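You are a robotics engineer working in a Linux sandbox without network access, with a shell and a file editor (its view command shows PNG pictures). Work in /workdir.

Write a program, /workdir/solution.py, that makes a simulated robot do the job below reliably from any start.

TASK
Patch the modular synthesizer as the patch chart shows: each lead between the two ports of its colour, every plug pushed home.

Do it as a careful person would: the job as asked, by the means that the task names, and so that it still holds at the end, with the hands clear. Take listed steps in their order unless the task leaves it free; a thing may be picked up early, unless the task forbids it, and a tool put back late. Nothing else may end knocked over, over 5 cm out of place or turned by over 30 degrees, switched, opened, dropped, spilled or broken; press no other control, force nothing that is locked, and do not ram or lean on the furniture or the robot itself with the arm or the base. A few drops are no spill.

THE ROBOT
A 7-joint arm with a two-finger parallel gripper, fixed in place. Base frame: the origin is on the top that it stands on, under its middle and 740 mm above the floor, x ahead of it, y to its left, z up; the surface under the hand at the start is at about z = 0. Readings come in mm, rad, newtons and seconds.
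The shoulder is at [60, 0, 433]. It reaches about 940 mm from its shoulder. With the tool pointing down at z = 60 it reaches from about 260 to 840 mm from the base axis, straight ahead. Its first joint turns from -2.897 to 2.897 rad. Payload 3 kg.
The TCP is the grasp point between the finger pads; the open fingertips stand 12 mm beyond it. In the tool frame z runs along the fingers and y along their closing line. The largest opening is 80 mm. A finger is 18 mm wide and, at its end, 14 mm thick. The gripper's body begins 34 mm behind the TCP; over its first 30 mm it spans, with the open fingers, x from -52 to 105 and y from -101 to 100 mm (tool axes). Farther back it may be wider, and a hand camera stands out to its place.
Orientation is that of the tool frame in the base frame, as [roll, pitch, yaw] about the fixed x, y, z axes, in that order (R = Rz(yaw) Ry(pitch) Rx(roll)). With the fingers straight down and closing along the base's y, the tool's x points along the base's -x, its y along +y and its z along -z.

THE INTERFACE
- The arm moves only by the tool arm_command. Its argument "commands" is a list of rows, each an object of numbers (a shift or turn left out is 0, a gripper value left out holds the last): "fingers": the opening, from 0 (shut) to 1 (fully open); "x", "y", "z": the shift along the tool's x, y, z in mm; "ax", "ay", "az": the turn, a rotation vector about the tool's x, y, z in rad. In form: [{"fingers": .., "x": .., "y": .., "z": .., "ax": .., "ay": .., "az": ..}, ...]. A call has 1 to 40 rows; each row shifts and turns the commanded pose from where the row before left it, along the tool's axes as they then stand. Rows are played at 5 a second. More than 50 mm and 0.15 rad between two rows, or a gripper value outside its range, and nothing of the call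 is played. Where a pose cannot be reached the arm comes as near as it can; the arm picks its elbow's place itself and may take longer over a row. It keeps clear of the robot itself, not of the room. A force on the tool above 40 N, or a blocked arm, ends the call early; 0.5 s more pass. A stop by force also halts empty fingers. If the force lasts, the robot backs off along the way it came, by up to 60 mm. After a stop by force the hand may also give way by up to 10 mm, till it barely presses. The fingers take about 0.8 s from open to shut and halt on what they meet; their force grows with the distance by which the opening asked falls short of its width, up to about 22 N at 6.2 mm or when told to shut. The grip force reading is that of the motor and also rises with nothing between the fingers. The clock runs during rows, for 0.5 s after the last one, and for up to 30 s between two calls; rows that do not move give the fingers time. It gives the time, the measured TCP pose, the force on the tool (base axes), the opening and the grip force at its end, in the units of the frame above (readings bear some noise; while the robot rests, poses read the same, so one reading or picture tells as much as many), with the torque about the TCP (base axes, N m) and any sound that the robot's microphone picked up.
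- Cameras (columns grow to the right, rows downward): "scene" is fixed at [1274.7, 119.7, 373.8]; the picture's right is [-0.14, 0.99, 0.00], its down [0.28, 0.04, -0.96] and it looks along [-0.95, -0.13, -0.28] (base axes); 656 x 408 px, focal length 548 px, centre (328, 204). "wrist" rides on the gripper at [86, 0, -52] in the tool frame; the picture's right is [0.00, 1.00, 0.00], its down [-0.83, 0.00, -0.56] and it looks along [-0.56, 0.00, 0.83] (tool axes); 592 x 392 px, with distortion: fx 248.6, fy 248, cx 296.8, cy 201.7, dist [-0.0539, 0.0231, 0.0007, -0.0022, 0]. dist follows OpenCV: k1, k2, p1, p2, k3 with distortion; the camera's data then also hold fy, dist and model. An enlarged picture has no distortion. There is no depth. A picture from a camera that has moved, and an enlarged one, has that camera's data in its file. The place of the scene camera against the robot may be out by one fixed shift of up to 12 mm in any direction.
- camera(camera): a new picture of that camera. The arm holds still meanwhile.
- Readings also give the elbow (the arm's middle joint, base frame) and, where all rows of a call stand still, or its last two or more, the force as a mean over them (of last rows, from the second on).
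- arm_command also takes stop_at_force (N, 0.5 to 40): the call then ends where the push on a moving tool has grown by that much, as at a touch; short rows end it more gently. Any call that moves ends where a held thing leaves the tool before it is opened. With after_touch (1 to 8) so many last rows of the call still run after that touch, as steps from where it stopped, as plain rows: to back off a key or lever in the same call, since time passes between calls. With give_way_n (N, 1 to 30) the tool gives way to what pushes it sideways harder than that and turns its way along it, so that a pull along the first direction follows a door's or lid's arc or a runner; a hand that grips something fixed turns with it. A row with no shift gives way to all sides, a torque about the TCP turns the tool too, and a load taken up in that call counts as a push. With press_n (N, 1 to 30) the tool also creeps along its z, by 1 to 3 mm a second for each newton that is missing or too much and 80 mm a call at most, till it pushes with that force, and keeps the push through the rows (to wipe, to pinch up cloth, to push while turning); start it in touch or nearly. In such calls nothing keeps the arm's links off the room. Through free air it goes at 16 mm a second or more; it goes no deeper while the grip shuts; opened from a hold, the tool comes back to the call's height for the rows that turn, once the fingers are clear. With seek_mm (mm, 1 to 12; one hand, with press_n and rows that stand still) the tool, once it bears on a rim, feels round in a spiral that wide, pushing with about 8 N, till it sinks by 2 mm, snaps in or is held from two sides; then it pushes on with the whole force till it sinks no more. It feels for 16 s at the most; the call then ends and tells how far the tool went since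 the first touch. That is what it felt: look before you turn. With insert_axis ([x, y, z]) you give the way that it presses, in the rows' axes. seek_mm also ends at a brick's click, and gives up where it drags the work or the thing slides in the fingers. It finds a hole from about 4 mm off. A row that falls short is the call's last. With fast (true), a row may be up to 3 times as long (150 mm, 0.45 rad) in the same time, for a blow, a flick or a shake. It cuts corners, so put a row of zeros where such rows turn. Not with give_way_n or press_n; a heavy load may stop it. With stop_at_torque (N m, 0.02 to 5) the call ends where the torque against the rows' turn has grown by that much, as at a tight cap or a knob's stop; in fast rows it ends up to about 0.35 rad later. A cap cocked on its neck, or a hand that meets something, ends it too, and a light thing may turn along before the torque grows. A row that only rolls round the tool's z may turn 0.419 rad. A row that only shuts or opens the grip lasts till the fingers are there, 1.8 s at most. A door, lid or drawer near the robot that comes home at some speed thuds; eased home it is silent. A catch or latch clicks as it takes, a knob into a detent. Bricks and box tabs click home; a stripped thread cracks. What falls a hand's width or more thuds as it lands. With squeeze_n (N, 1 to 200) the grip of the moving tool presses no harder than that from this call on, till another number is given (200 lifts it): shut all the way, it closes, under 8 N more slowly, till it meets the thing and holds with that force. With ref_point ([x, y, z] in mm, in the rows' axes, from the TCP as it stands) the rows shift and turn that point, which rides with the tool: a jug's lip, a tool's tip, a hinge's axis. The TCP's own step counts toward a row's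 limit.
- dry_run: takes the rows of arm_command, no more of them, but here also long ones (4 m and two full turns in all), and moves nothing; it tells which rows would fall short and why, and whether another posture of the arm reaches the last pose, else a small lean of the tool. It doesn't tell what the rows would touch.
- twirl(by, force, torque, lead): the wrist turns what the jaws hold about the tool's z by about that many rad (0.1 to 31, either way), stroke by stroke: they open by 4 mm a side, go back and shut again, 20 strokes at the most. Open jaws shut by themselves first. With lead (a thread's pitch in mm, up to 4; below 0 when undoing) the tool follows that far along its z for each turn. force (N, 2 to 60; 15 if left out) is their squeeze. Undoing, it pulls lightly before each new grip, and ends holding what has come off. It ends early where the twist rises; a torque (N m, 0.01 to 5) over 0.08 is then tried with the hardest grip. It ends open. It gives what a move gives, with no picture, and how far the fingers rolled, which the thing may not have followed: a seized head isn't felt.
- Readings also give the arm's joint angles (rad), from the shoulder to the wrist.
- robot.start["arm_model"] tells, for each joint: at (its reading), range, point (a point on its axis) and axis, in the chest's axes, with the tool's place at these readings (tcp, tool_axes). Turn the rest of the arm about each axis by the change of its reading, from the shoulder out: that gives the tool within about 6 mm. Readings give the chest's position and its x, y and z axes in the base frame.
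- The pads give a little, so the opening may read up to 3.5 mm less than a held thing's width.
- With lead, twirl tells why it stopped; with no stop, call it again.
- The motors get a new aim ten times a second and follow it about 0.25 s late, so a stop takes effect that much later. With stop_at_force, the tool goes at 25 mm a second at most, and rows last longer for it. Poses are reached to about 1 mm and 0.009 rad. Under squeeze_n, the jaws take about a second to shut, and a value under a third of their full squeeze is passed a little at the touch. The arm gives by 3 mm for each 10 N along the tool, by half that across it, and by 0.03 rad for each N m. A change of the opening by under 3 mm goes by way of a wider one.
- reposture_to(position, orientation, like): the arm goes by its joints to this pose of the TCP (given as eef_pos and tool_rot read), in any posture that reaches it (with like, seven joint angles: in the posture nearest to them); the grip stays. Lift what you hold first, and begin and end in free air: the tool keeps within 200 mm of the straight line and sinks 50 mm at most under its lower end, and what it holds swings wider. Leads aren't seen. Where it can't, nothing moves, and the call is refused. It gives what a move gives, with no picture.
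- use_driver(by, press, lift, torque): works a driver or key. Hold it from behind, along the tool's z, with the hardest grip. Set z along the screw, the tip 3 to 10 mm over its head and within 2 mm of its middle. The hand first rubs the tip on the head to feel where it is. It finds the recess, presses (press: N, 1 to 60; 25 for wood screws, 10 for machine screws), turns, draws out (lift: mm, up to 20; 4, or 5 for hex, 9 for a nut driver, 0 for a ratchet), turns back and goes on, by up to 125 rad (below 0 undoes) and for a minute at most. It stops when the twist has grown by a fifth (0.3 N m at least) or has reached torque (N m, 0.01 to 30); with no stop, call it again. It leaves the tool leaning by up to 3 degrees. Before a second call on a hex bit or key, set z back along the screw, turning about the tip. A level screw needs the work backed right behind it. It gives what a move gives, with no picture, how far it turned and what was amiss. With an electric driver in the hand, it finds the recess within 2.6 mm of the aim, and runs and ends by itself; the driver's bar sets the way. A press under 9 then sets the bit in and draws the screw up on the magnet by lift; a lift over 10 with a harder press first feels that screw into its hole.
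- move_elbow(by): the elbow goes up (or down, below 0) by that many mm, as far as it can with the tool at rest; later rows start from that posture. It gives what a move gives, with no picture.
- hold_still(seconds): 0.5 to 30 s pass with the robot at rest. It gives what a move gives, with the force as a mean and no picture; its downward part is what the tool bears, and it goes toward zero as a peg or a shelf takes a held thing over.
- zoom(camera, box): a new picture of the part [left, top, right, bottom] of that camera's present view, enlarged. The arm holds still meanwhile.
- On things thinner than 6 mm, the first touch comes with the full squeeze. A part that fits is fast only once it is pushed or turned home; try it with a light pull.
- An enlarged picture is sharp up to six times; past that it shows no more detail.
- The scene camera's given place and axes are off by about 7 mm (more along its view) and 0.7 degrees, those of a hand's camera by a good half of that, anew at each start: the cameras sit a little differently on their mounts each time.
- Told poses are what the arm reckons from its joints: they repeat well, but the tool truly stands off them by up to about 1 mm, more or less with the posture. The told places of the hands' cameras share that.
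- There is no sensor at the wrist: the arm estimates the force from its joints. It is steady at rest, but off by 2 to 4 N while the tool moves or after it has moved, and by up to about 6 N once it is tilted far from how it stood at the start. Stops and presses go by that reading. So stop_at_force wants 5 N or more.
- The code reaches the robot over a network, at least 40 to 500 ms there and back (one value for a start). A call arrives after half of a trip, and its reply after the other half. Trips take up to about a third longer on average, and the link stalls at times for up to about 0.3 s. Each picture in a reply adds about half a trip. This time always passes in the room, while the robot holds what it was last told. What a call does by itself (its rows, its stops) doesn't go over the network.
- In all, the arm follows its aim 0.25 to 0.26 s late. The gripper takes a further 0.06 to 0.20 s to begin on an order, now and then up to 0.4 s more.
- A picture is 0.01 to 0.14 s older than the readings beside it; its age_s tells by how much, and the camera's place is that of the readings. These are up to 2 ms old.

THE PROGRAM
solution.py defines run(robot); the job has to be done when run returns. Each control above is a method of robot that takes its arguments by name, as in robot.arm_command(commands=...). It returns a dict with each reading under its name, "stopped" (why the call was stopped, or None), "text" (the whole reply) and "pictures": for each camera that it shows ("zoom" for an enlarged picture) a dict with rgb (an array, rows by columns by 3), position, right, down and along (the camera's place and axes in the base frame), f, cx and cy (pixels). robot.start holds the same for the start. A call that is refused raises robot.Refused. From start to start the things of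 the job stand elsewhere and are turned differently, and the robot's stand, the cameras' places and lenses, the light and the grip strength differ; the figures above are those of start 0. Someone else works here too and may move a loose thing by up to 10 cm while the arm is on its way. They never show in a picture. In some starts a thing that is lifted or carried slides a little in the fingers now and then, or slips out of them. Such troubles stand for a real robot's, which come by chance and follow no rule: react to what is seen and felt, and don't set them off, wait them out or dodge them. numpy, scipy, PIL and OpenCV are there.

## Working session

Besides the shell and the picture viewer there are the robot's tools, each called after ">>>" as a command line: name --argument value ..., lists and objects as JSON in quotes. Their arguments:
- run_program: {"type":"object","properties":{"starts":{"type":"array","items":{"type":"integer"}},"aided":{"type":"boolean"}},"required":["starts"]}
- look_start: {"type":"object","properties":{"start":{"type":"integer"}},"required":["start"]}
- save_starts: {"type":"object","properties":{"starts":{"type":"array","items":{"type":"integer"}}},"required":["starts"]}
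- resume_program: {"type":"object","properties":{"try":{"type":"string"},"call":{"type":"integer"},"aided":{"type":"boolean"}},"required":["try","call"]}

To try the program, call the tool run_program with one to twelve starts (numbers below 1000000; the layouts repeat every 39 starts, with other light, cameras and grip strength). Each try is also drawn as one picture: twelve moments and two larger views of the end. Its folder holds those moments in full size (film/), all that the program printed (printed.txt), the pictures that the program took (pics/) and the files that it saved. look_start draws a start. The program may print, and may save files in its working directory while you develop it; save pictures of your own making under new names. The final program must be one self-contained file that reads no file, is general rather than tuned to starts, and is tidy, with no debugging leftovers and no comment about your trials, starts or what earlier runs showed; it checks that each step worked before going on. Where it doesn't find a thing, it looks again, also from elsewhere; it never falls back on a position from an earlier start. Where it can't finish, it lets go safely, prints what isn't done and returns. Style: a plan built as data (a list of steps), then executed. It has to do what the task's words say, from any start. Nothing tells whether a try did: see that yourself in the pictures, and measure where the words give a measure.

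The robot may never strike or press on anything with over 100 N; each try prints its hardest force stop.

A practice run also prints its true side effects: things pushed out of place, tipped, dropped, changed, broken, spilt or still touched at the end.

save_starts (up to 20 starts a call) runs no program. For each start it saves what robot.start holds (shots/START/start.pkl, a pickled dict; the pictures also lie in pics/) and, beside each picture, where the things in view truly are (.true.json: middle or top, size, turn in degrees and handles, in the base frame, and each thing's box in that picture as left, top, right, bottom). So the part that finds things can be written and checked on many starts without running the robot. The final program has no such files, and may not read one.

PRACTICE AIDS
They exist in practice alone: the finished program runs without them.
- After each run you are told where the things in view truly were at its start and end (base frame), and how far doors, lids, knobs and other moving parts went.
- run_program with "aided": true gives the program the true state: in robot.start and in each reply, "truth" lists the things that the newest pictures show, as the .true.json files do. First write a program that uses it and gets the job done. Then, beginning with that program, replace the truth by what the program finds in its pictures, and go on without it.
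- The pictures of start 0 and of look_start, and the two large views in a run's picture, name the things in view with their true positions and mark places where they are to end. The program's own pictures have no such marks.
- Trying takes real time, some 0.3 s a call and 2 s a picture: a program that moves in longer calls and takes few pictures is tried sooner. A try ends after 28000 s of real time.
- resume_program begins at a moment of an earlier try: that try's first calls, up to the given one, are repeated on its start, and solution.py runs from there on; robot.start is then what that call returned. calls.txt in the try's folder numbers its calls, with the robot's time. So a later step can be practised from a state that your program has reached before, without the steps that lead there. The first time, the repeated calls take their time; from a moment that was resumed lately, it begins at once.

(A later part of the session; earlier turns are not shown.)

```bash
cd /workdir; cat src/a_geometry.py src/b_panel.py
```

```text
"""Patch a modular synthesizer as its patch chart shows.

The wrist camera finds the panel, calibrates itself on the jacks and reads the chart. The plan
is then one step for each plug: find it, grip its barrel aslant, measure it in the fingers and
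press it into its jack. Lengths are in mm and angles in rad unless a name says otherwise.
"""
import contextlib
import heapq
import itertools
from collections import Counter, defaultdict, namedtuple
from functools import partial

import cv2
import numpy as np
from scipy.ndimage import map_coordinates
from scipy.optimize import least_squares, linear_sum_assignment
from scipy.sparse.csgraph import dijkstra
from scipy.spatial.transform import Rotation

UP = np.array([0.0, 0.0, 1.0])

# The chart's card, measured from the middle of the knobs in its drawing, with the stand behind it.
CARD_LOW, CARD_HIGH = np.array([-215.0, -260.0, -160.0]), np.array([215.0, 60.0, 2.0])

# The synthesizer in its own frame: x along the modules, y towards the knobs, z = 0 on the panel.
COLUMNS, COLUMN_PITCH, ROW_PITCH = 6, 55.0, 38.0
FRONT, BACK = 0, 1
KNOB_Y, KNOB_RADIUS, KNOB_HEIGHT = 64.0, 10.0, 12.0
CASE_LOW, CASE_HIGH = np.array([-179.0, -41.0, -60.0]), np.array([179.0, 83.0, 1.0])
PANEL_HEIGHT, MAT_THICKNESS, MAT_FRONT = 57.0, 11.0, -240.0
SHELF_LOW, SHELF_HIGH = np.array([-1500.0, 280.0, 585.0]), np.array([1500.0, 600.0, 1500.0])  # over the bench's back

# A plug: metal tip, coloured barrel, tapering strain relief.
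TIP_LENGTH, BARREL_LENGTH, BARREL_RADIUS, BODY_LENGTH = 14.0, 26.0, 5.45, 36.0
TIP_RADIUS, RELIEF_RADII = 1.75, (3.8, 2.75)
GRIP_SPOT = 17.0  # how far behind the barrel's front the pads hold it

# Hue range in degrees at middling brightness, and least saturation, after white balance.
COLOURS = {"red": (-14, 7, 0.42), "orange": (9, 26, 0.53), "yellow": (39, 62, 0.48),
           "green": (95, 170, 0.25), "blue": (198, 240, 0.30), "purple": (247, 310, 0.25)}

CABLE_LENGTH, ABOVE_LEADS = 245.0, 225.0

# The hand as boxes in the tool frame, each from its low to its high corner.
OPENING, FINGER_CORNER = 29.0, np.array([9.0, 12.0])
FINGER_BOXES = np.array([[(-9, y, -37), (9, y + 14, 12)] for y in (OPENING / 2, -OPENING / 2 - 14)])
BODY_BOXES = np.array([[(x0, -half, z0), (x1, half, z1)] for x0, x1, half, z0, z1 in (
    (-20, 20, 101, -66, -37), (-31, 31, 101, -100, -66), (-52, -29, 18, -89, -50), (31, 80, 15, -100, -80),
    (78, 102, 15, -90, -57), (100, 114, 15, -82, -66), (-42, 42, 42, -260, -100))])
SPAN_BOXES = np.vstack([BODY_BOXES, [[FINGER_BOXES[1, 0], FINGER_BOXES[0, 1]]]])  # with the gap between the fingers
# The robot's stand in the base frame: plate, pedestal with the first link, and pole.
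STAND_BOXES = (((-200, -120, 66), (147, 218, 101)), ((-200, -110, 0), (135, 110, 260)), ((-175, 150, 0), (-95, 230, 1500)))
WRIST_LENGTH, HUB_HEIGHT, STRAIGHT_ELBOW = 207.0, 350.0, 0.65

Port = namedtuple("Port", "column row")
Plug = namedtuple("Plug", "front axis")  # middle of the barrel's front face; direction of the tip
PORTS = [Port(column, row) for column in range(COLUMNS) for row in (FRONT, BACK)]


class Setback(Exception):
    """Something didn't go as meant; the step may be tried again."""


# ---------------------------------------------------------------- geometry

def unit(vector):
    return np.asarray(vector, float) / np.linalg.norm(vector)


def turn(rotation_vector):
    return Rotation.from_rotvec(rotation_vector).as_matrix()


def turn_of(matrix):
    return Rotation.from_matrix(matrix).as_rotvec()


def azimuth(vector):
    return np.arctan2(vector[1], vector[0])


def level(angle):
    return np.array([np.cos(angle), np.sin(angle), 0.0])


def wrapped(angle, low=-np.pi):
    return (angle - low) % (2 * np.pi) + low


def axes_from(z, x):
    """Right-handed axes with this z, and x as near to the given one as can be."""
    z = unit(z)
    x = unit(x - z * np.dot(x, z))
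    return np.column_stack([x, np.cross(z, x), z])


class Pose(namedtuple("Pose", "at axes")):
    """A rigid frame."""

    def __matmul__(self, other):
        return Pose(self.place(other.at), self.axes @ other.axes)

    def inverse(self):
        return Pose(-self.at @ self.axes, self.axes.T)

    def place(self, points):
        return self.at + np.asarray(points, float) @ self.axes.T

    def local(self, points):
        return (np.asarray(points, float) - self.at) @ self.axes

    def shifted(self, by):
        return Pose(self.at + by, self.axes)

    def at_height(self, z):
        return self.shifted(UP * (z - self.at[2]))

    def carry(self, plug):
        return Plug(self.place(plug.front), self.axes @ plug.axis)


def distances(points, others):
    """From each of the points to each of the others."""
    return np.linalg.norm(np.reshape(points, (-1, 1, 3)) - np.reshape(others, (1, -1, 3)), axis=-1)


def between(start, goal, share=0.5):
    return Pose(start.at + (goal.at - start.at) * share, turn(turn_of(goal.axes @ start.axes.T) * share) @ start.axes)


def jack_spot(port):
    return np.array([(port.column - (COLUMNS - 1) / 2) * COLUMN_PITCH, (port.row - 0.5) * ROW_PITCH, 0])


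def knob_spots():
    return np.array([[jack_spot(Port(column, BACK))[0], KNOB_Y, 0] for column in range(COLUMNS)])


def tip_of(plug):
    return plug.front + plug.axis * TIP_LENGTH


def middle_of(plug):
    return plug.front - plug.axis * BARREL_LENGTH / 2


class View:
    """A picture of the wrist camera with its lens model."""

    def __init__(self, picture, correction=np.zeros(6)):
        left, _, right = np.linalg.svd(np.column_stack([picture[k] for k in ("right", "down", "along")]))
        self.rgb = picture["rgb"]
        self.told = Pose(np.array(picture["position"], float), left @ right)
        self.focal = np.array([picture["f"], picture.get("fy", picture["f"])], float)
        self.centre = np.array([picture["cx"], picture["cy"]], float) - 0.5
        self.distortion = np.array(picture.get("dist", np.zeros(5)), float)
        self.correct(correction)

    def correct(self, correction):
        """Apply the error of the camera's mount: a shift and a turn in the camera's axes."""
        self.pose = self.told @ Pose(correction[:3], turn(correction[3:]))

    def project(self, points):
        """Pixels and depths of base-frame points."""
        seen = self.pose.local(points)
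        depth = np.maximum(seen[..., 2], 1.0)
        x, y = seen[..., 0] / depth, seen[..., 1] / depth
        k1, k2, p1, p2, k3 = self.distortion
        r2 = np.minimum(x * x + y * y, 3.0)
        gain = 1 + r2 * (k1 + r2 * (k2 + r2 * k3))
        bent = np.stack([x * gain + 2 * p1 * x * y + p2 * (r2 + 2 * x * x),
                         y * gain + 2 * p2 * x * y + p1 * (r2 + 2 * y * y)], -1)
        return bent * self.focal + self.centre, depth

    def shows(self, pixels):
        """Which pixels lie in the picture, and not on the shut fingers at its lower edge."""
        x, y = np.moveaxis((pixels - self.centre) / self.focal, -1, 0)
        on_fingers = (y > 0.31) & (np.abs(x) < 0.65 * y - 0.05)
        return ((pixels > 1) & (pixels < np.array(self.rgb.shape[1::-1]) - 2)).all(-1) & ~on_fingers

    def rays(self, pixels):
        flat = ((np.asarray(pixels, float) - self.centre) / self.focal).reshape(-1, 1, 2)
        flat = cv2.undistortPoints(flat, np.eye(3), self.distortion).reshape(-1, 2)
        rays = np.column_stack([flat, np.ones(len(flat))]) @ self.pose.axes.T
        return rays / np.linalg.norm(rays, axis=1, keepdims=True)

    def flatten(self, plane, xs, ys):
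        """The picture as it would look painted on the xy plane of that frame."""
        x, y = np.meshgrid(xs, ys)
        pixels = self.project(plane.place(np.stack([x, y, 0 * x], -1)))[0].astype(np.float32)
        return cv2.remap(self.rgb, pixels[..., 0], pixels[..., 1], cv2.INTER_CUBIC)


# ---------------------------------------------------------------- panel and chart

def disc_match(image, radius, margin, step, ring=False):
    """For each pixel, how much it looks like the middle of a dark disc."""
    half = int(round((radius + margin) / step))
    r = np.hypot(*np.mgrid[-half:half + 1, -half:half + 1]) * step
    template = np.clip((r - radius) / step + 0.5, 0, 1) + (0.5 * ((r > 2) & (r < 2.8)) if ring else 0)
    grey = image.astype(np.float32).mean(2)
    match = cv2.matchTemplate(grey, cv2.GaussianBlur(template.astype(np.float32), (0, 0), 1), cv2.TM_CCOEFF_NORMED)
    contrast = cv2.GaussianBlur(grey, (0, 0), half) - cv2.GaussianBlur(grey, (0, 0), half / 3)
    return np.where(contrast > 2, np.pad(np.nan_to_num(match), half), 0).astype(np.float32)


def match_panel(view):
    """Score and frame of the best match of the panel's pattern of jacks and knobs."""
    step, reach = 2.0, 100
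    xs = np.arange(-1000, 1000, step)
    flat = view.flatten(Pose(UP * PANEL_HEIGHT, np.eye(3)), xs, xs)
    jacks = cv2.dilate(np.maximum(disc_match(flat, 6.5, 4, step), 0), np.ones((3, 3)))
    knobs = cv2.dilate(np.maximum(disc_match(flat, KNOB_RADIUS + 1, 5, step), 0), np.ones((7, 7)))
    rows, columns = np.nonzero(cv2.blur((jacks > 0.6).astype(np.float32), (81, 81)) > 0.015)
    inside = (np.minimum(rows, columns) >= reach) & (np.maximum(rows, columns) < len(xs) - reach)
    rows, columns = rows[inside], columns[inside]
    parts = [(jacks, jack_spot(port)) for port in PORTS] + [(knobs, spot) for spot in knob_spots()]
    best = (0.0, None)
    for yaw in np.radians(np.arange(0, 360, 2)) if len(rows) else []:
        axes, score = turn(UP * yaw), 0
        for response, spot in parts:
            dx, dy, _ = np.round(axes @ spot / step).astype(int)
            score = score + response[rows + dy, columns + dx] / len(parts)
        k = np.argmax(score)
        if score[k] > best[0]:
            best = (score[k], Pose(np.array([xs[columns[k]], xs[rows[k]], PANEL_HEIGHT]), axes))
    return best


def sight_jacks(view, panel, reach):
    """The pixel of each empty jack that shows within `reach` of where it is expected."""
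    step, sightings = 0.5, {}
    span = np.arange(-reach - 9, reach + 9.1, step)
    for port in PORTS:
        plane = panel.shifted(panel.axes @ jack_spot(port))
        if not view.shows(view.project(plane.at)[0]):
            continue
        match = disc_match(view.flatten(plane, span, span), 6.5, 2, step, ring=True)
        row, column = np.unravel_index(np.argmax(match), match.shape)
        if match[row, column] > 0.78 and max(abs(span[row]), abs(span[column])) < reach:
            weight = np.maximum(match[row - 2:row + 3, column - 2:column + 3] - match[row, column] + 0.08, 0)
            x = weight.sum(0) @ span[column - 2:column + 3] / weight.sum()
            y = weight.sum(1) @ span[row - 2:row + 3] / weight.sum()
            sightings[port] = view.project(plane.place([x, y, 0]))[0]
    return sightings


def align_columns(views, panel):
    """The pattern also matches fairly well one column off; take the shift at which most jacks show."""
    shifts = [panel.shifted(panel.axes[:, 0] * COLUMN_PITCH * columns) for columns in (0, -1, 1)]
    return max(shifts, key=lambda shifted: sum(len(sight_jacks(view, shifted, 14)) for view in views))


def adjust_panel(views, panel, correction, reach):
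    """Fit the panel's frame and the camera's mount error to the jacks in all the views."""
    sightings = [(view, sight_jacks(view, panel, reach)) for view in views]
    sightings = [(view, seen) for view, seen in sightings if len(seen) >= 3]
    if len(sightings) < 3:
        raise Setback("too few jacks show")

    def misfit(x):
        frame = Pose(x[6:9], turn(UP * x[9]))
        errors = []
        for view, seen in sightings:
            view.correct(x[:6])
            pixels = view.project(frame.place([jack_spot(port) for port in seen]))[0]
            errors.append((pixels - list(seen.values())).ravel() / 0.3)
        return np.concatenate(errors + [x[:3] / 4, x[3:6] / 0.01])

    start = np.r_[correction, panel.at, azimuth(panel.axes[:, 0])]
    fit = least_squares(misfit, start, loss="soft_l1", x_scale=[1] * 3 + [0.005] * 3 + [1] * 3 + [0.005])
    trace("adjust", [len(s) for _, s in sightings], fit.x[:3], fit.x[3:6] * 1000, fit.x[6:], np.median(np.abs(fit.fun)))  #DEV
    if np.median(np.abs(fit.fun)) > 2:
        raise Setback("the views of the panel disagree")
    for view in views:
        view.correct(fit.x[:6])
    return Pose(fit.x[6:9], turn(UP * fit.x[9])), fit.x[:6]


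def panel_print(views, panel, margin=0):
    """The panel's print at 1 mm a pixel, with a margin round it: local contrast where no lead hides it."""
    xs, ys = (np.arange(CASE_LOW[k] + 8 - margin, CASE_HIGH[k] - 7 + margin) for k in (0, 1))
    total, count = np.zeros((2, len(ys), len(xs)), np.float32)
    for view in views:
        flat = view.flatten(panel, xs, ys).astype(np.float32)
        plain = cv2.erode(((np.ptp(flat, axis=2) < 0.3 * flat.max(2) + 10) & (flat.max(2) > 0)).astype(np.float32), np.ones((3, 3)))
        grey = np.log(flat.mean(2) + 30) * plain
        surround = cv2.GaussianBlur(grey, (0, 0), 5) / (cv2.GaussianBlur(plain, (0, 0), 5) + 1e-3)
        total, count = total + (grey - surround) * plain, count + plain
    return total / np.maximum(count, 2)


def follow_panel(views, panel, known_print):
    """The panel's frame where its print shows now, which may be some way from where it was."""
    wide, best = cv2.GaussianBlur(panel_print(views, panel, 130), (0, 0), 1.2), (0.0, None)
    known_print = cv2.GaussianBlur(known_print, (0, 0), 1.2)
    corner = CASE_LOW[:2] + 8
    for yaw in np.radians(np.arange(-36, 36.1, 1.5)):
        axes = turn(UP * yaw)[:2, :2]
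        warp = np.column_stack([axes, (axes - np.eye(2)) @ (corner - 130)])
        match = cv2.matchTemplate(cv2.warpAffine(wide, warp, wide.shape[::-1], flags=cv2.WARP_INVERSE_MAP | cv2.INTER_LINEAR),
                                  known_print, cv2.TM_CCORR_NORMED)
        _, score, _, spot = cv2.minMaxLoc(match)
        if score > best[0]:
            best = (score, np.column_stack([axes, warp @ [*spot, 1]]).astype(np.float32))
    trace("follow", best[0])  #DEV
    if best[0] < 0.4:
        raise Setback("the synthesizer doesn't show where it stood")
    warp = best[1]
    with contextlib.suppress(cv2.error):
        warp = cv2.findTransformECC(known_print, wide, warp.copy(), cv2.MOTION_EUCLIDEAN)[1]
    return panel @ Pose(np.r_[warp @ [*-corner, 1] + corner - 130, 0], turn(UP * np.arctan2(warp[1, 0], warp[0, 0])))


def white_gains(views, panel):
    """The colour cast, from the grey of the panel."""
    pixels = np.vstack([view.flatten(panel, np.arange(-150, 150, 5), np.arange(-30, 50, 5)).reshape(-1, 3)
                        for view in views]).astype(float)
    pixels = pixels[(pixels.min(1) > 70) & (pixels.max(1) < 245)]
    return np.median(pixels / pixels.mean(1, keepdims=True), 0)


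def colour_field(rgb, colour, gains, highlight_area):
    """Each pixel's distance from the edge of that colour's patches, positive inside them."""
    hue, saturation, value = cv2.split(cv2.cvtColor((rgb / gains / 255).astype(np.float32), cv2.COLOR_RGB2HSV))
    low, high, least = COLOURS[colour]
    glare = np.clip((rgb[..., 0] - 235.0) / 15, 0, 1)  # where red is clipped, warm colours look paler and yellower
    hue = hue - 15 * (value - 0.6) - 2 * glare  # in shade they look redder
    mask = ((hue - low) % 360 < high - low) & (saturation + 0.12 * glare > least) & (saturation * value > 0.065)
    # A plug's glaring side can't be told from wood, so it counts only beside such a patch and on pale ground.
    beside = cv2.dilate(cv2.medianBlur(mask.astype(np.uint8), 5), cv2.getStructuringElement(cv2.MORPH_ELLIPSE, (35, 35))) > 0
    pale_ground = cv2.blur((saturation > 0.28).astype(np.float32), (81, 81)) < 0.55
    mask |= (glare > 0.7) & ((hue - low) % 360 < high - low + 11) & (saturation > max(least - 0.2, 0.3)) & beside & pale_ground
    mask = cv2.medianBlur(cv2.morphologyEx(mask.astype(np.uint8), cv2.MORPH_CLOSE, np.ones((3, 3))), 3)
    _, labels, stats, _ = cv2.connectedComponentsWithStats(1 - mask, connectivity=4)
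    mask[stats[labels, cv2.CC_STAT_AREA] < highlight_area] = 1
    inside, outside = (np.minimum(cv2.distanceTransform(m, cv2.DIST_L2, cv2.DIST_MASK_PRECISE), 500)
                       for m in (mask, 1 - mask))
    return np.where(mask, inside - 0.5, 0.5 - outside)


def peaks(field, least, spacing):
    """Columns and rows of the field's local maxima, highest first."""
    rows, columns = np.nonzero((field >= least) & (field == cv2.dilate(field, np.ones((3, 3)))))
    found = []
    for k in np.argsort(-field[rows, columns])[:3000]:
        if all(np.hypot(columns[k] - x, rows[k] - y) > spacing for x, y in found):
            found.append((columns[k], rows[k]))
            if len(found) == 80:
                break
    return np.array(found, int).reshape(-1, 2)


def find_chart(views, panel):
    """The frame of the card behind the synthesizer: x along it, y up it, z out of its face."""
    sift, points = cv2.SIFT_create(contrastThreshold=0.02), []
    features = [sift.detectAndCompute(cv2.cvtColor(view.rgb, cv2.COLOR_RGB2GRAY), None) for view in views]
    for i, j in itertools.combinations(range(len(views)), 2):
        pairs = [m for m, n in cv2.BFMatcher().knnMatch(features[i][1], features[j][1], k=2)
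                 if m.distance < 0.8 * n.distance]
        if not pairs:
            continue
        a = views[i].rays([features[i][0][m.queryIdx].pt for m in pairs])
        b = views[j].rays([features[j][0][m.trainIdx].pt for m in pairs])
        base, normal = views[j].pose.at - views[i].pose.at, np.cross(a, b)
        size = np.maximum(np.linalg.norm(normal, axis=1), 1e-6)
        reach = (np.cross(base, b) * normal).sum(1) / size ** 2
        meet = (np.abs(normal @ base) / size < 3) & (reach > 100) & (reach < 800)
        points += list(views[i].pose.at + a[meet] * reach[meet, None])
    points = np.array([p for p in points if 20 < p[2] < 400 and panel.local(p)[1] > CASE_HIGH[1] + 10])
    if len(points) < 20:
        raise Setback("no chart shows behind the synthesizer")
    best, random = np.zeros(len(points), bool), np.random.default_rng(0)
    for _ in range(400):
        p, q, r = points[random.choice(len(points), 3, replace=False)]
        normal = np.cross(q - p, r - p)
        on_plane = np.abs((points - p) @ normal) < 3 * np.linalg.norm(normal)
        best = on_plane if on_plane.sum() > best.sum() else best
    if best.sum() < 15:
        raise Setback("the chart's face wasn't found")
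    middle = points[best].mean(0)
    normal = np.linalg.svd(points[best] - middle, full_matrices=False)[2][2]
    normal *= np.sign(normal @ (views[0].pose.at - middle))
    trace("chart", len(points), best.sum(), panel.local(middle), normal @ panel.axes)  #DEV
    return Pose(middle, axes_from(normal, np.cross(UP, normal)))


def read_chart(view, chart, gains):
    """The two ports of each colour, and the card's frame moved to the middle of the drawing's row of knobs."""
    xs, ys = np.arange(-320, 320), np.arange(-200, 220)
    flat = view.flatten(chart, xs, ys)
    dark = disc_match(flat, 10.5, 5, 1)
    knobs = peaks(np.where(np.ptp(flat, axis=2) < 45, dark, 0).astype(np.float32), 0.7, 20)
    lines = [knobs[np.abs(knobs[:, 1] - y) < 8] for y in knobs[:, 1]]
    lines = [line[np.argsort(line[:, 0])] for line in lines if len(line) == COLUMNS]
    lines = [line for line in lines if np.ptp(np.diff(line[:, 0])) < 8]
    if not lines:
        raise Setback("the chart's row of knobs doesn't show")
    knob_x, knob_y = lines[0][:, 0], int(lines[0][:, 1].mean())
    hue, saturation, _ = cv2.split(cv2.cvtColor((cv2.blur(flat, (5, 5)) / gains / 255).astype(np.float32), cv2.COLOR_RGB2HSV))
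    # The two rows of ports are the first heights below the knobs at which every column is coloured.
    coloured = cv2.erode(saturation, np.ones((7, 7)))[:knob_y, knob_x].min(1)
    rows = sorted(y for _, y in peaks(coloured[:, None], max(0.17, 0.6 * coloured.max()), 20))[-2:]
    if len(rows) < 2:
        raise Setback("the chart's ports don't show")
    # Each colour is due to two ports.
    hues, middles = [hue[rows[port.row], knob_x[port.column]] for port in PORTS], [(low + high) / 2 for low, high, _ in COLOURS.values()]
    misses = np.abs(wrapped(np.radians(np.subtract.outer(np.repeat(middles, 2), hues))))
    slots, chosen = linear_sum_assignment(misses ** 2)
    trace("read", knob_y - np.array(rows), coloured[rows], hue[rows][:, knob_x].round(), misses[slots, chosen].max())  #DEV
    if misses[slots, chosen].max() > 0.55:
        raise Setback("the chart's colours couldn't be told apart")
    patch = {colour: tuple(PORTS[k] for k in sorted(pair)) for colour, pair in zip(COLOURS, chosen.reshape(-1, 2))}
    return patch, chart.shifted(chart.axes @ [xs[0] + knob_x.mean(), ys[knob_y], 0])
```

```bash
cd /workdir; cat src/c_plugs.py src/d_arm.py
```

```text
# ---------------------------------------------------------------- plugs

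class Silhouette:
    """One colour's patches in one view."""

    def __init__(self, view, colour, gains):
        self.view = view
        doubled = cv2.resize(view.rgb, None, fx=2, fy=2, interpolation=cv2.INTER_CUBIC)
        field = colour_field(doubled, colour, gains, (view.focal[0] / 10) ** 2)
        self.field = cv2.GaussianBlur(field, (0, 0), 0.8) / 2

    def inset(self, points):
        """How far inside the patches the points appear, in mm at their own distance."""
        pixels, depth = self.view.project(points)
        spots = np.moveaxis(pixels[..., ::-1] * 2 + 0.5, -1, 0)
        return map_coordinates(self.field, spots, order=1, mode="nearest") * depth / self.view.focal[0]

    def seen_inset(self, points):
        """The same, but not a number where the view doesn't show the points."""
        return np.where(self.view.shows(self.view.project(points)[0]), self.inset(points), np.nan)

    def sight_lines(self, spots, step):
        """For each of these places in the field, a row of points along its ray."""
        return self.view.pose.at + self.view.rays((spots - 0.5) / 2)[:, None] * np.arange(60, 500, step)[:, None]


def find_cable(silhouettes, wanted):
    """Points on the lead: where the middle of a thin patch in one view falls on such patches in the others."""
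    found = [np.zeros((0, 3))]
    for silhouette in silhouettes:
        field = silhouette.field
        spots = np.argwhere((field > 0.2) & (field < 12) & (field > cv2.dilate(field, np.ones((3, 3))) - 0.2))
        if len(spots):
            spots = spots[np.unique(spots // 10, axis=0, return_index=True)[1]]
            points = silhouette.sight_lines(spots[::1 + len(spots) // 400, ::-1], 2)
            insets = np.array([other.seen_inset(points) for other in silhouettes])
            hits, misses = ((insets > -0.3) & (insets < 7)).sum(0), (insets < -1).sum(0)
            score = (hits - misses + np.nansum(np.clip(insets, -1, 2), 0) / 100) * (wanted(points) & (hits >= 3 + misses))
            found.append(points[np.arange(len(points)), score.argmax(1)][score.max(1) > 0])
    points = np.vstack(found)
    points = points[np.unique(points // 6, axis=0, return_index=True)[1]]
    return points[(distances(points, points) < 12).sum(1) > 2] if len(points) else points


def outline(plug, eye):
    """Points on the plug's outline as seen from `eye`, and which of them aren't hidden by the barrel."""
    sight = eye - middle_of(plug)
    facing = unit(sight) @ plug.axis
    across = sight - plug.axis * (sight @ plug.axis)
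    near = unit(across)
    side = np.cross(plug.axis, near)
    back = np.r_[np.linspace(1.5, BARREL_LENGTH - 2, 8), BARREL_LENGTH + np.array([3, 5.5, 8])]
    radius = np.where(back < BARREL_LENGTH, BARREL_RADIUS, np.interp(back, [BARREL_LENGTH, BODY_LENGTH], RELIEF_RADII))
    lean = np.minimum(radius / np.linalg.norm(across), 0.9)
    middles = plug.front - np.outer(back, plug.axis) + np.outer(radius * lean, near)
    widths = np.outer(radius * np.sqrt(1 - lean ** 2), side)
    bulge = -np.sign((eye - plug.front) @ plug.axis)
    rim = [plug.front + BARREL_RADIUS * (bulge * np.cos(a) * near + np.sin(a) * side)
           for a in (-0.9, -0.7, -0.5, 0.5, 0.7, 0.9)]
    clear = (back < BARREL_LENGTH) | ((back - BARREL_LENGTH) * np.sqrt(1 - facing ** 2) > 4.5 * abs(facing) + 1)
    return np.vstack([middles + widths, middles - widths, rim]), np.r_[clear, clear, [True] * len(rim)]


def nudged(plug, x):
    """The plug shifted by x[:3] and turned about its middle by x[3:6]."""
    axis = turn(x[3:6]) @ plug.axis
    return Plug(middle_of(plug) + x[:3] + axis * BARREL_LENGTH / 2, axis)


def fit_plug(silhouettes, plug):
    """Fit the plug's outline to the views. Also gives the share of the outline that matches in each."""
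    def errors(guess):
        result = []
        for silhouette in silhouettes:
            points, clear = outline(guess, silhouette.view.pose.at)
            result.append(np.where(clear, silhouette.seen_inset(points), np.nan))
        return np.array(result)

    def misfit(x):
        return np.r_[np.nan_to_num(errors(nudged(plug, x)) - x[6]).ravel(), x[:3] / 30, x[3:6] / 2, x[6] * 3]

    x = np.zeros(7)
    for scale in (1.5, 0.4):
        x = least_squares(misfit, x + 1e-3, loss="cauchy", f_scale=scale, x_scale=[1] * 3 + [0.07] * 3 + [1],
                          max_nfev=25).x
    error = np.abs(errors(nudged(plug, x)) - x[6])
    return nudged(plug, x), (error < 0.9).sum(1) / np.maximum(np.isfinite(error).sum(1), 15)


def sphere_directions(count):
    k = np.arange(count) + 0.5
    z = 1 - 2 * k / count
    return np.column_stack([np.sqrt(1 - z * z) * np.cos(2.39996 * k), np.sqrt(1 - z * z) * np.sin(2.39996 * k), z])


def thickness_at(points, silhouettes):
    """How many views show each point, and its least and greatest inset; of several views, one may mislead."""
    insets = np.sort([silhouette.seen_inset(points) for silhouette in silhouettes], axis=0)
    count = np.isfinite(insets).sum(0)
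    greatest = np.take_along_axis(insets, np.maximum(count - 2, 0)[None], 0)[0]
    return count, np.where(count > 3, insets[1], insets[0]), greatest


def profile_misfit(fronts, axes, silhouettes):
    """How far the thickness along each of these plugs is from a plug's, with nothing ahead and the cable behind."""
    backs = np.array([-6, -3, 0, 3, 7, 13, 19, 23, 30, 35, 42])
    profile = np.array([-3, -3, 0, 2.7, 4.7, 4.7, 4.7, 4.7, 3, 2.4, 1.7])
    count, least, _ = thickness_at(fronts[..., None, :] - axes[..., None, :] * backs[:, None], silhouettes)
    return np.where(count > 1, np.abs(np.clip(least, -3, 4.7) - profile), 2.5).sum(-1)


def plug_at(seed, silhouettes, wanted):
    """The plug that fits best round this point, if any fits well."""
    axes = sphere_directions(600)
    fronts = seed + axes[:, None] * np.arange(4, 24, 3)[:, None]
    misfits, fits = profile_misfit(fronts, axes[:, None], silhouettes), []
    while len(fits) < 4 and misfits.min() < 20:
        a, s = np.unravel_index(np.argmin(misfits), misfits.shape)
        plug, shares = fit_plug(silhouettes, Plug(fronts[a, s], axes[a]))
        misfit = profile_misfit(*plug, silhouettes)
        trace("  cand", seed, plug.front, plug.axis, shares, misfits[a, s], misfit)  #DEV
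        sound = np.sort(shares)[-3:].mean() > 0.7 and misfit < 18 and wanted(plug.front - np.outer([-8, 0, BARREL_LENGTH], plug.axis)).all()
        fits.append(((shares.mean() - misfit / 40) * sound, plug))
        misfits[axes @ axes[a] > 0.88] = np.inf
    score, plug = max(fits, key=lambda fit: fit[0], default=(0, None))
    return plug if score > 0 else None


def find_plugs(silhouettes, wanted):
    """The plugs that the views agree on, among the places for which `wanted` holds."""
    seeds = []
    for silhouette in silhouettes:
        spots = peaks(silhouette.field, 1.8, 10)
        if len(spots):
            points = silhouette.sight_lines(spots, 1.5)
            count, least, greatest = thickness_at(points, silhouettes)
            thick = np.where(wanted(points) & (count > 2) & (greatest < BARREL_RADIUS + 2.5), least, -9)
            seeds += [(t.max(), p[np.argmax(t)]) for t, p in zip(thick, points) if t.max() > 3]
    plugs, tried = [], []
    for _, seed in sorted(seeds, key=lambda item: -item[0]):
        middles = [middle_of(plug) for plug in plugs]
        if len(tried) < 25 and distances(tried, seed).min(initial=99) > 9 and distances(middles, seed).min(initial=99) > 18:
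            tried.append(seed)
            plug = plug_at(seed, silhouettes, wanted)
            if plug and distances(middles, middle_of(plug)).min(initial=99) > 9:
                plugs.append(plug)
    return plugs


def rise_in(silhouettes, jack):
    """How far above home a plug stands in the jack: infinite if there is none, and None if the views don't tell."""
    insets = np.array([silhouette.seen_inset(jack + UP * np.array([[15], [20], [24]])).max() for silhouette in silhouettes])
    if (insets < 0).sum() >= 3 and not (insets > 2.5).sum() >= 2:
        return np.inf
    showing = [silhouette for silhouette, inset in zip(silhouettes, insets) if inset > 2.5]
    if len(showing) < 2:
        return None
    plug, shares = max((fit_plug(showing, Plug(jack + UP * rise, -UP)) for rise in (0, 6)), key=lambda fit: fit[1].sum())
    trace("  rise", plug.front - jack, plug.axis, shares)  #DEV
    upright = np.linalg.norm((middle_of(plug) - jack)[:2]) < 3.5 and plug.axis[2] < -0.95
    rise = (plug.front - jack)[2]
    # A cable across the plug's foot makes it look raised; one view of the foot settles that.
    foot = np.nanmax([silhouette.seen_inset(jack + unit((silhouette.view.pose.at - jack) * [1, 1, 0]) * 4.6 + UP * [[2.5]])[0]
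                      for silhouette in silhouettes] + [-1])
    return rise if upright and np.sort(shares)[-2] > 0.65 and (rise < 2.5 or foot < 0) else None


def plug_edges(plug, eye):
    """Points on the edges of a plug that lies in the xz plane, their outward directions and their weights."""
    sight = unit(eye - middle_of(plug))
    facing, near = sight @ plug.axis, unit((sight - plug.axis * (sight @ plug.axis)) * [1, 0, 1])
    hidden = BARREL_RADIUS * abs(facing) / np.sqrt(1 - facing ** 2)
    sides = [(along, BARREL_RADIUS) for along in np.linspace(-1.5, 2 - BARREL_LENGTH, 8)]
    sides += [(along, TIP_RADIUS) for along in (2, 5, 8, 11) if facing > 0 or along > hidden + 1]
    sides += [(-BARREL_LENGTH - back, np.interp(back, [0, BODY_LENGTH - BARREL_LENGTH], RELIEF_RADII))
              for back in (2, 5, 8) if facing < 0 or back > hidden + 1]
    edges = [([along, 0, side * radius], [0, 0, side], 0.6) for along, radius in sides for side in (-1, 1)]
    if facing > 0 or TIP_LENGTH > hidden + 3:
        edges.append(([TIP_LENGTH, 0, 0], [1, 0, 0], 2))
    # Where the front face shows, its far rim is the outline and its near rim a faint extra edge.
    face = unit(eye - plug.front) @ plug.axis
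    extra = np.interp(face, [0.12, 0.25], [0, 0.7])
    for along, half, weight in ((-BARREL_LENGTH, 1, 1), (0, -1 if face > 0 else 1, 1), (0, 1, extra)):
        for angle in np.linspace(-1.05, 1.05, 7) if half > 0 else (-1.1, -0.8, -0.55, -0.45, 0.55, 0.8, 1.1):
            rim = np.array([0, half * np.cos(angle), np.sin(angle)])
            edges.append((rim * BARREL_RADIUS + [along, 0, 0], [half * np.sqrt(1 - facing ** 2), *(-half * facing * rim[1:])], weight))
    points, normals, weights = (np.array(column, float) for column in zip(*edges))
    axes = np.array([plug.axis, near, [0, 1, 0]])
    return plug.front + points @ axes, normals @ axes, weights / (weights.sum() - 4 * extra)


def fit_held(view, hand, held, pressed):
    """The plug between the fingers, in the tool frame, and how well the picture's edges bear it out."""
    eye, logs = hand.local(view.pose.at), np.log(view.rgb.astype(np.float32) + 12)
    near = unit((eye - held.front - held.axis * ((eye - held.front) @ held.axis)) * [1, 0, 1])
    axes = np.array([held.axis, near, [0, 1, 0]])
    # A shift towards the camera barely shows, so it has to be well borne out.
    leeway = np.array([4, 1.2, 1.2] if held.axis[0] > 0 else [0.6, 3, 1.2])

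    def turned(angle):
        axis = held.axis * np.cos(angle) + near * np.sin(angle)
        return Plug(held.front + (axis - held.axis) * GRIP_SPOT, axis)

    def best_shift(angle, shifts, image, width):
        points, normals, weights = plug_edges(turned(angle), eye)
        pixels = [view.project(hand.place(points + normals * side * width + (shifts @ axes)[:, None]))[0].astype(np.float32) for side in (-1, 1)]
        inner, outer = (cv2.remap(image, p[..., 0], p[..., 1], cv2.INTER_LINEAR, borderMode=cv2.BORDER_REPLICATE) for p in pixels)
        contrast = np.linalg.norm(inner - outer, axis=-1)
        oddness = np.hypot(np.linalg.norm(shifts / leeway, axis=1), np.hypot(0.3, min(angle / 0.1, 2.5)))
        scores = (contrast / (contrast + 0.35)) @ weights - (0.02 if pressed else 0.04) * oddness
        return scores.max(), angle, shifts[np.argmax(scores)]

    angle, shift = 0.3 * (held.axis[0] > 0), np.zeros(3)
    for spans, counts, blur, width in (((0.6, 9, 6, 1.2), (21, 23, 15, 5), 2.0, 0.55), ((0.08, 1.2, 1.2, 0.4), (9, 9, 9, 5), 1.2, 0.3),
                                       ((0.03, 0.4, 0.5, 0.12), (9, 9, 9, 5), 1.0, 0.2)):
        turns, *steps = (np.linspace(-span, span, count) for span, count in zip(spans, counts))
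        shifts, image = shift + np.array(list(itertools.product(*steps))), cv2.GaussianBlur(logs, (0, 0), blur)
        score, angle, shift = max((best_shift(angle + by, shifts, image, width) for by in turns), key=lambda fit: fit[0])
    trace("held", shift, np.degrees(angle), score)  #DEV
    global _edges; _edges = view.project(hand.place(plug_edges(turned(angle), eye)[0] + shift @ axes))[0]  #DEV
    trust = 1 - 0.65 * np.exp(-((shift[1] + angle * (GRIP_SPOT + TIP_LENGTH)) / 4) ** 2)  # small ones are mostly noise
    plug = turned(angle * trust)
    return Plug(plug.front + shift * [1, trust, 0] @ axes, plug.axis), score


# ---------------------------------------------------------------- the arm

def hand_axes(heading, tilt):
    """The camera's side of the hand faces `heading`; `tilt` swings the fingers from straight down to that side."""
    return axes_from(level(heading) * np.sin(tilt) - UP * np.cos(tilt), level(heading) * np.cos(tilt) + UP * np.sin(tilt))


def heading_of(hand):
    return azimuth(hand.axes[:, 1]) + np.pi / 2


def tilt_of(hand):
    return np.arctan2(hand.axes[:, 2] @ level(heading_of(hand)), -hand.axes[2, 2])


def hub_for(hand, swing=0.0, tilted=False):
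    """A pose above this one and above everything on the table, where the arm is at ease."""
    axes = hand_axes(heading_of(hand) + swing, np.clip(tilt_of(hand), -0.85, 0.85) if tilted else 0)
    wrist = (hand.at - axes[:, 2] * WRIST_LENGTH) * [1, 1, 0]
    outwards = np.clip(np.linalg.norm(wrist), 400, 660) - np.linalg.norm(wrist)
    return Pose(hand.at + unit(wrist) * outwards, axes).at_height(HUB_HEIGHT)


def hubs_for(hand):
    """Hubs with their costs; the others are for when the wrist can't reach the first."""
    return [(abs(swing) / 2 + tilted / 4, hub_for(hand, swing, tilted)) for swing in (0, -0.8, 0.8) for tilted in (False, True)]


def poses_along(path, step):
    """Even steps from the path's first pose through the others, the first left out."""
    poses = []
    for start, goal in zip(path, path[1:]):
        swing = turn_of(goal.axes @ start.axes.T)
        count = np.ceil(max(np.linalg.norm(goal.at - start.at) / step, np.linalg.norm(swing) / min(0.14, step / 180), 1))
        poses += [between(start, goal, share) for share in np.arange(1, count + 1) / count]
    return poses


def excess(amount, scale):
    """A cost that is 0 up to an amount of 0 and 1 at `scale`."""
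    return (np.maximum(amount, 0) / scale) ** 2


class Linkage:
    """The arm's joints. It works on many postures at once, one in each row."""

    # Balls round the links: a blend of upper arm, elbow, wrist and flange, shifts along the elbow's and the wrist's axis, a radius.
    BALLS = np.array([[1, 0, 0, 0, 0, 0, 70], [0, 1, 0, 0, -55, 0, 80], [0, 1, 0, 0, 55, 0, 80], [0, 0.7, 0.3, 0, 0, 0, 65],
                      [0, 0.45, 0.55, 0, 0, 45, 65], [0, 0.2, 0.8, 0, 0, 75, 50], [0, 0, 1, 0, 0, 75, 58], [0, 0, 1, 0, 0, 0, 58],
                      [0, 0, 0.5, 0.5, 0, 0, 60]])

    def __init__(self, start):
        model = {name: np.array(value) for name, value in start["arm_model"].items()}
        self.zero, self.limits, self.axes = model["at"], model["range"], model["axis"]
        self.limits[3, 0] = STRAIGHT_ELBOW
        self.points = model["point"] + start["chest position"]
        self.tool = Pose(model["tcp"] + start["chest position"], model["tool_axes"].T)
        self.skews = np.cross(np.eye(3), (self.axes / np.linalg.norm(self.axes, axis=1, keepdims=True))[:, None])

    def forward(self, joints):
        """The tool's place and axes, and each joint's point and axis."""
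        angles = (joints - self.zero)[..., None, None]
        turns = np.eye(3) + np.sin(angles) * self.skews + (1 - np.cos(angles)) * (self.skews @ self.skews)
        axes, shift = np.tile(np.eye(3), (len(joints), 1, 1)), np.zeros((len(joints), 3))
        points, directions = [], []
        for k in range(7):
            points.append(axes @ self.points[k] + shift)
            directions.append(axes @ self.axes[k])
            axes = axes @ turns[:, k]
            shift = points[-1] - axes @ self.points[k]
        return axes @ self.tool.at + shift, axes @ self.tool.axes, np.stack(points, 1), np.stack(directions, 1)

    def towards(self, joints, goal, most=np.inf):
        """The least change of the joints towards the goal, and how far off they were."""
        at, axes, points, directions = self.forward(joints)
        jacobian = np.concatenate([np.cross(directions, at[:, None] - points) / 300, directions], -1)
        swing = goal.axes @ axes.transpose(0, 2, 1)
        miss = np.column_stack([(goal.at - at) / 300, (swing - swing.transpose(0, 2, 1))[:, [2, 0, 1], [1, 2, 0]] / 2])
        size = np.linalg.norm(miss, axis=1)
        miss = miss * np.minimum(1, most / (size + 1e-9))[:, None]
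        weights = np.linalg.solve(jacobian.transpose(0, 2, 1) @ jacobian + 1e-4 * np.eye(6), miss[..., None])
        return joints + (jacobian @ weights)[..., 0], size

    def postures(self, goal):
        """Postures that reach the goal, with the elbow in various places."""
        joints = np.array([[azimuth(goal.at) + swing, lean, -swing, 2.1, 0, 1, wrist] for swing, lean, wrist in
                           itertools.product(np.linspace(-1.5, 1.5, 9), (-0.5, 0.2, 0.9), (-3, -0.8, 1.4))])
        for _ in range(25):
            joints, miss = self.towards(joints, goal, most=0.3)
        joints = joints[((self.forward(joints)[1] * goal.axes).sum((1, 2)) > 2.9) & (miss < 0.003)]
        flipped = joints * [1, -1, 1, 1, 1, 1, 1] + [np.pi, 0, np.pi, 0, 0, 0, 0]  # the same, with the shoulder turned round
        joints, distinct = wrapped(np.vstack([joints, flipped]), self.limits.mean(1) - np.pi), []
        for posture in joints[self.margins(joints) > 0.1]:
            if all(np.abs(posture - other).max() > 0.22 for other in distinct):
                distinct.append(posture)
        return np.reshape(distinct, (-1, 7))

    def margins(self, joints):
        return np.minimum(joints - self.limits[:, 0], self.limits[:, 1] - joints).min(-1)

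    def follow(self, joints, path):
        """The joints at each step of the path, as the arm would move them."""
        track = [joints]
        for pose in poses_along(path, 35):
            track.append(self.towards(track[-1], pose)[0])
        return np.array(track)

    def strain(self, track, room, from_here=False):
        """For each posture: about 0 where the track is easy, more near limits and obstacles, infinite past them.

        A track that begins where the arm stands may be as tight as it is there.
        """
        _, _, points, directions = self.forward(track.reshape(-1, 7))
        balls, radii = self.BALLS[:, :4] @ points[:, [2, 3, 5, 6]] + self.BALLS[:, 4:6] @ directions[:, [3, 5]], self.BALLS[:, 6]
        gaps = room.gaps(balls) - radii
        for side in (-75, 75):  # the shoulder's housing
            housing = self.points[0] + side * directions[:, None, 1]
            gaps[:, 5:] = np.minimum(gaps[:, 5:], np.linalg.norm(balls[:, 5:] - housing, axis=-1) - radii[5:] - 80)
        gaps, margins = gaps.min(1).reshape(track.shape[:2]), self.margins(track)
        gap, margin, jump = gaps.min(0), margins.min(0), np.abs(np.diff(track, axis=0)).max((0, 2))
        elbow = points[:, 3, 2].reshape(track.shape[:2]).min(0)
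        cost = excess(50 - gap, 25) + excess(0.35 - margin, 0.15) + excess(jump - 0.3, 0.15) + excess(700 - elbow, 200)
        clear = (gap > 5) | from_here & (gap > gaps[0] - 2)
        within = (margin > 0.06) | from_here & (margin > margins[0] - 0.01)
        return np.where(clear & within & (jump < 0.7), cost, np.inf)

    def strays(self, postures):
        """The joints on the way through these postures, and how far the tool is from a straight line at each."""
        track = np.vstack([np.linspace(a, b, 36 // (len(postures) - 1)) for a, b in zip(postures, postures[1:])])
        places = self.forward(track)[0]
        return track, places - np.linspace(places[0], places[-1], len(track))

    def stops_between(self, start, goal):
        """Postures to stop at on the way from one to another, where the tool would else swing far out."""
        if np.linalg.norm(self.strays([start, goal])[1], axis=1).max() < 80:
            return []
        even = np.linspace(start, goal, 4)[1:3].ravel()
        bounds = np.minimum(np.tile(self.limits[:, 0] + 0.1, 2), even - 0.01), np.maximum(np.tile(self.limits[:, 1] - 0.1, 2), even + 0.01)
        fit = least_squares(lambda x: np.r_[self.strays([start, x[:7], x[7:], goal])[1].ravel() / 200, x - even], even, bounds=bounds, max_nfev=12)
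        return [fit.x[:7], fit.x[7:]]


class Arm:
    """Moves, fingers and the wrist camera."""

    def __init__(self, robot):
        self.robot, self.state = robot, robot.start
        self.linkage = Linkage(robot.start)
        self.mount = self.pose.inverse() @ View(robot.start["pictures"]["wrist"]).told
        self.correction = np.zeros(6)
        self.pops = 0  # how often a plug was heard coming out of its jack

    @property
    def pose(self):
        return Pose(np.array(self.state["eef_pos"], float), Rotation.from_euler("xyz", self.state["tool_rot"]).as_matrix())

    @property
    def joints(self):
        return np.array([self.state["joint angles"]], float)

    @property
    def opening(self):
        return self.state["gripper_width"]

    def heard(self, sound):
        return any("heard" in line and sound in line for line in self.state["text"].splitlines())

    def note(self, reply):
        """Keep the readings of a move; tells why it was stopped, if it was."""
        self.state = reply
        self.pops += self.heard("pop")
        return reply["stopped"]

    def command(self, rows, **options):
        return self.note(self.robot.arm_command(commands=rows, **options))

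    def steer(self, goals, step, opening=None, **options):
        """Send the rows that lead through the goals; tells why they were stopped, if they were."""
        poses = [self.pose] + poses_along([self.pose, *goals], step)
        expected = self.linkage.follow(self.joints, [self.pose, *goals])[-1, 0]  #DEV
        moves = [a.inverse() @ b for a, b in zip(poses, poses[1:])]
        rows = [dict(zip(("x", "y", "z", "ax", "ay", "az"), map(float, np.r_[move.at, turn_of(move.axes)]))) for move in moves]
        if opening is not None:
            rows[0]["fingers"] = opening / 80
        for first in range(0, len(rows), 40):
            if self.command(rows[first:first + 40], **options):
                trace("STOP", self.state["stopped"][:90], self.pose.at, "left", goals[-1].at - self.pose.at, self.state["ft_force"])  #DEV
                return self.state["stopped"]
        trace("  move", goals[-1].at.round(), len(rows), "miss %.1f" % self.miss(goals[-1]), "F %.0f" % np.linalg.norm(self.state["ft_force"]), self.joints[0], "dq %.2f" % np.abs(expected - self.joints[0]).max())  #DEV
        return None

    def miss(self, goal):
        offset = self.pose.inverse() @ goal
        return max(np.linalg.norm(offset.at), np.linalg.norm(turn_of(offset.axes)) * 100)

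    def move(self, *goals, step=45, opening=None):
        stopped = self.steer(goals, step, opening)
        if not stopped and 3 < self.miss(goals[-1]) < 15:
            stopped = self.steer(goals[-1:], 10)
        if stopped or self.miss(goals[-1]) > 8:
            raise Setback(f"a move was stopped ({stopped})" if stopped else "a pose is out of reach")

    def feel(self, *goals, force, step=20):
        """Go slowly through the goals; tells whether nothing held the hand back by that force."""
        return not self.steer(goals, step, stop_at_force=force)

    def strain(self, path, room):
        """The strain of going through these poses from where the arm stands."""
        return self.linkage.strain(self.linkage.follow(self.joints, [self.pose, *path]), room, from_here=True)[0]

    def back_along(self, path):
        """Go back to the path's first pose from wherever on it the hand is."""
        nearest = np.argmin([np.linalg.norm(pose.at - self.pose.at) for pose in path])
        self.move(*path[nearest::-1], step=20)

    def reposture(self, pose, like):
        """Go to the pose by the joints; tells whether the robot found a way."""
        try:
            stopped = self.note(self.robot.reposture_to(position=pose.at.tolist(), like=like.tolist(),
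                                                        orientation=Rotation.from_matrix(pose.axes).as_euler("xyz").tolist()))
        except self.robot.Refused as why:  #DEV
            trace("  refused", self.joints[0], like, str(why)[:200])  #DEV
            return False  #DEV
        except self.robot.Refused:
            return False
        trace("  reposture", like, self.joints[0] - like, self.state["stopped"], self.pose.at - pose.at)  #DEV
        if stopped:
            raise Setback(f"a move was stopped ({stopped})")
        return True

    def prepare(self, first, rest, room):
        """Go to the hub that a path begins with, in the posture that makes the path easiest; tells whether there is one.

        The path comes in two parts: up to its hardest pose, and the rest.
        """
        linkage, hub, path = self.linkage, first[0], first + rest
        postures = linkage.follow(linkage.postures(first[-1]), first[::-1])[-1]
        strays = [np.linalg.norm(linkage.strays([self.joints[0], posture])[1], axis=1).max() for posture in postures]
        costs = linkage.strain(linkage.follow(postures, path), room) + 0.7 + (np.minimum(strays, 200) / 120) ** 2
        trace("  prepare", self.strain(path, room), np.sort(costs)[:3], np.isfinite(costs).sum())  #DEV
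        for k in np.argsort(costs)[:8]:
            if not costs[k] < self.strain(path, room):
                break
            stops = linkage.stops_between(self.joints[0], postures[k])
            strain = linkage.strain(linkage.strays([self.joints[0], *stops, postures[k]])[0][:, None], room, from_here=True)[0]
            poses = [Pose(*(part[0] for part in linkage.forward(stop[None])[:2])) for stop in stops]
            if costs[k] + strain / 2 < self.strain(path, room) and all(map(self.reposture, poses + [hub], stops + [postures[k]])):
                return True
        reachable = np.isfinite(self.strain(path, room))
        if reachable:
            self.move(hub)
        return reachable

    def fingers(self, opening):
        self.command([{"fingers": opening / 80}])

    def lean_down(self, *depths):
        """Shift the arm's aim down by each depth in turn."""
        self.command([dict(zip("xyz", map(float, -self.pose.axes[2] * depth))) for depth in depths])

    def press_down(self, force, seek):
        """Creep straight down, feel that far round for a hole and push into it; tells whether it sank, and whether it snapped."""
        stopped = self.command([{}] * 3, press_n=force, seek_mm=seek, insert_axis=[float(v) for v in -self.pose.axes[2]])
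        trace("press", force, seek, self.state["stopped"], [l for l in self.state["text"].split("\n") if "heard" in l or "touch" in l], self.opening, self.state["ft_force"])  #DEV
        snapped = self.heard("snap")
        if not stopped:  # the arm still pushes
            self.lean_down(-max(self.state["ft_force"][2], 0) / 4)
        return snapped or "sank" in (stopped or ""), snapped

    def looking(self, eye, heading, pitch=0.0):
        """The hand pose that puts the camera at `eye`, looking down or by `pitch` towards the heading."""
        along = self.mount.axes[:, 2]
        axes = hand_axes(heading, pitch - np.arctan2(along[0], along[2]))
        return Pose(np.asarray(eye, float) - axes @ self.mount.at, axes)

    def look(self):
        return View(self.robot.camera(camera="wrist")["pictures"]["wrist"], self.correction)

    def look_between_fingers(self, spot):
        """An enlarged view of a tool-frame spot, and the hand's pose when it was taken."""
        lens = View(self.robot.start["pictures"]["wrist"])
        lens.pose = self.mount
        size = np.array(lens.rgb.shape[1::-1], float)
        half = size / 6.5
        middle = np.clip(lens.project(spot)[0], half, size - half)
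        reply = self.robot.zoom(camera="wrist", box=[float(v) for v in np.r_[middle - half, middle + half]])
        view = View(reply["pictures"]["zoom"], self.correction)
        return view, view.told @ self.mount.inverse()
```

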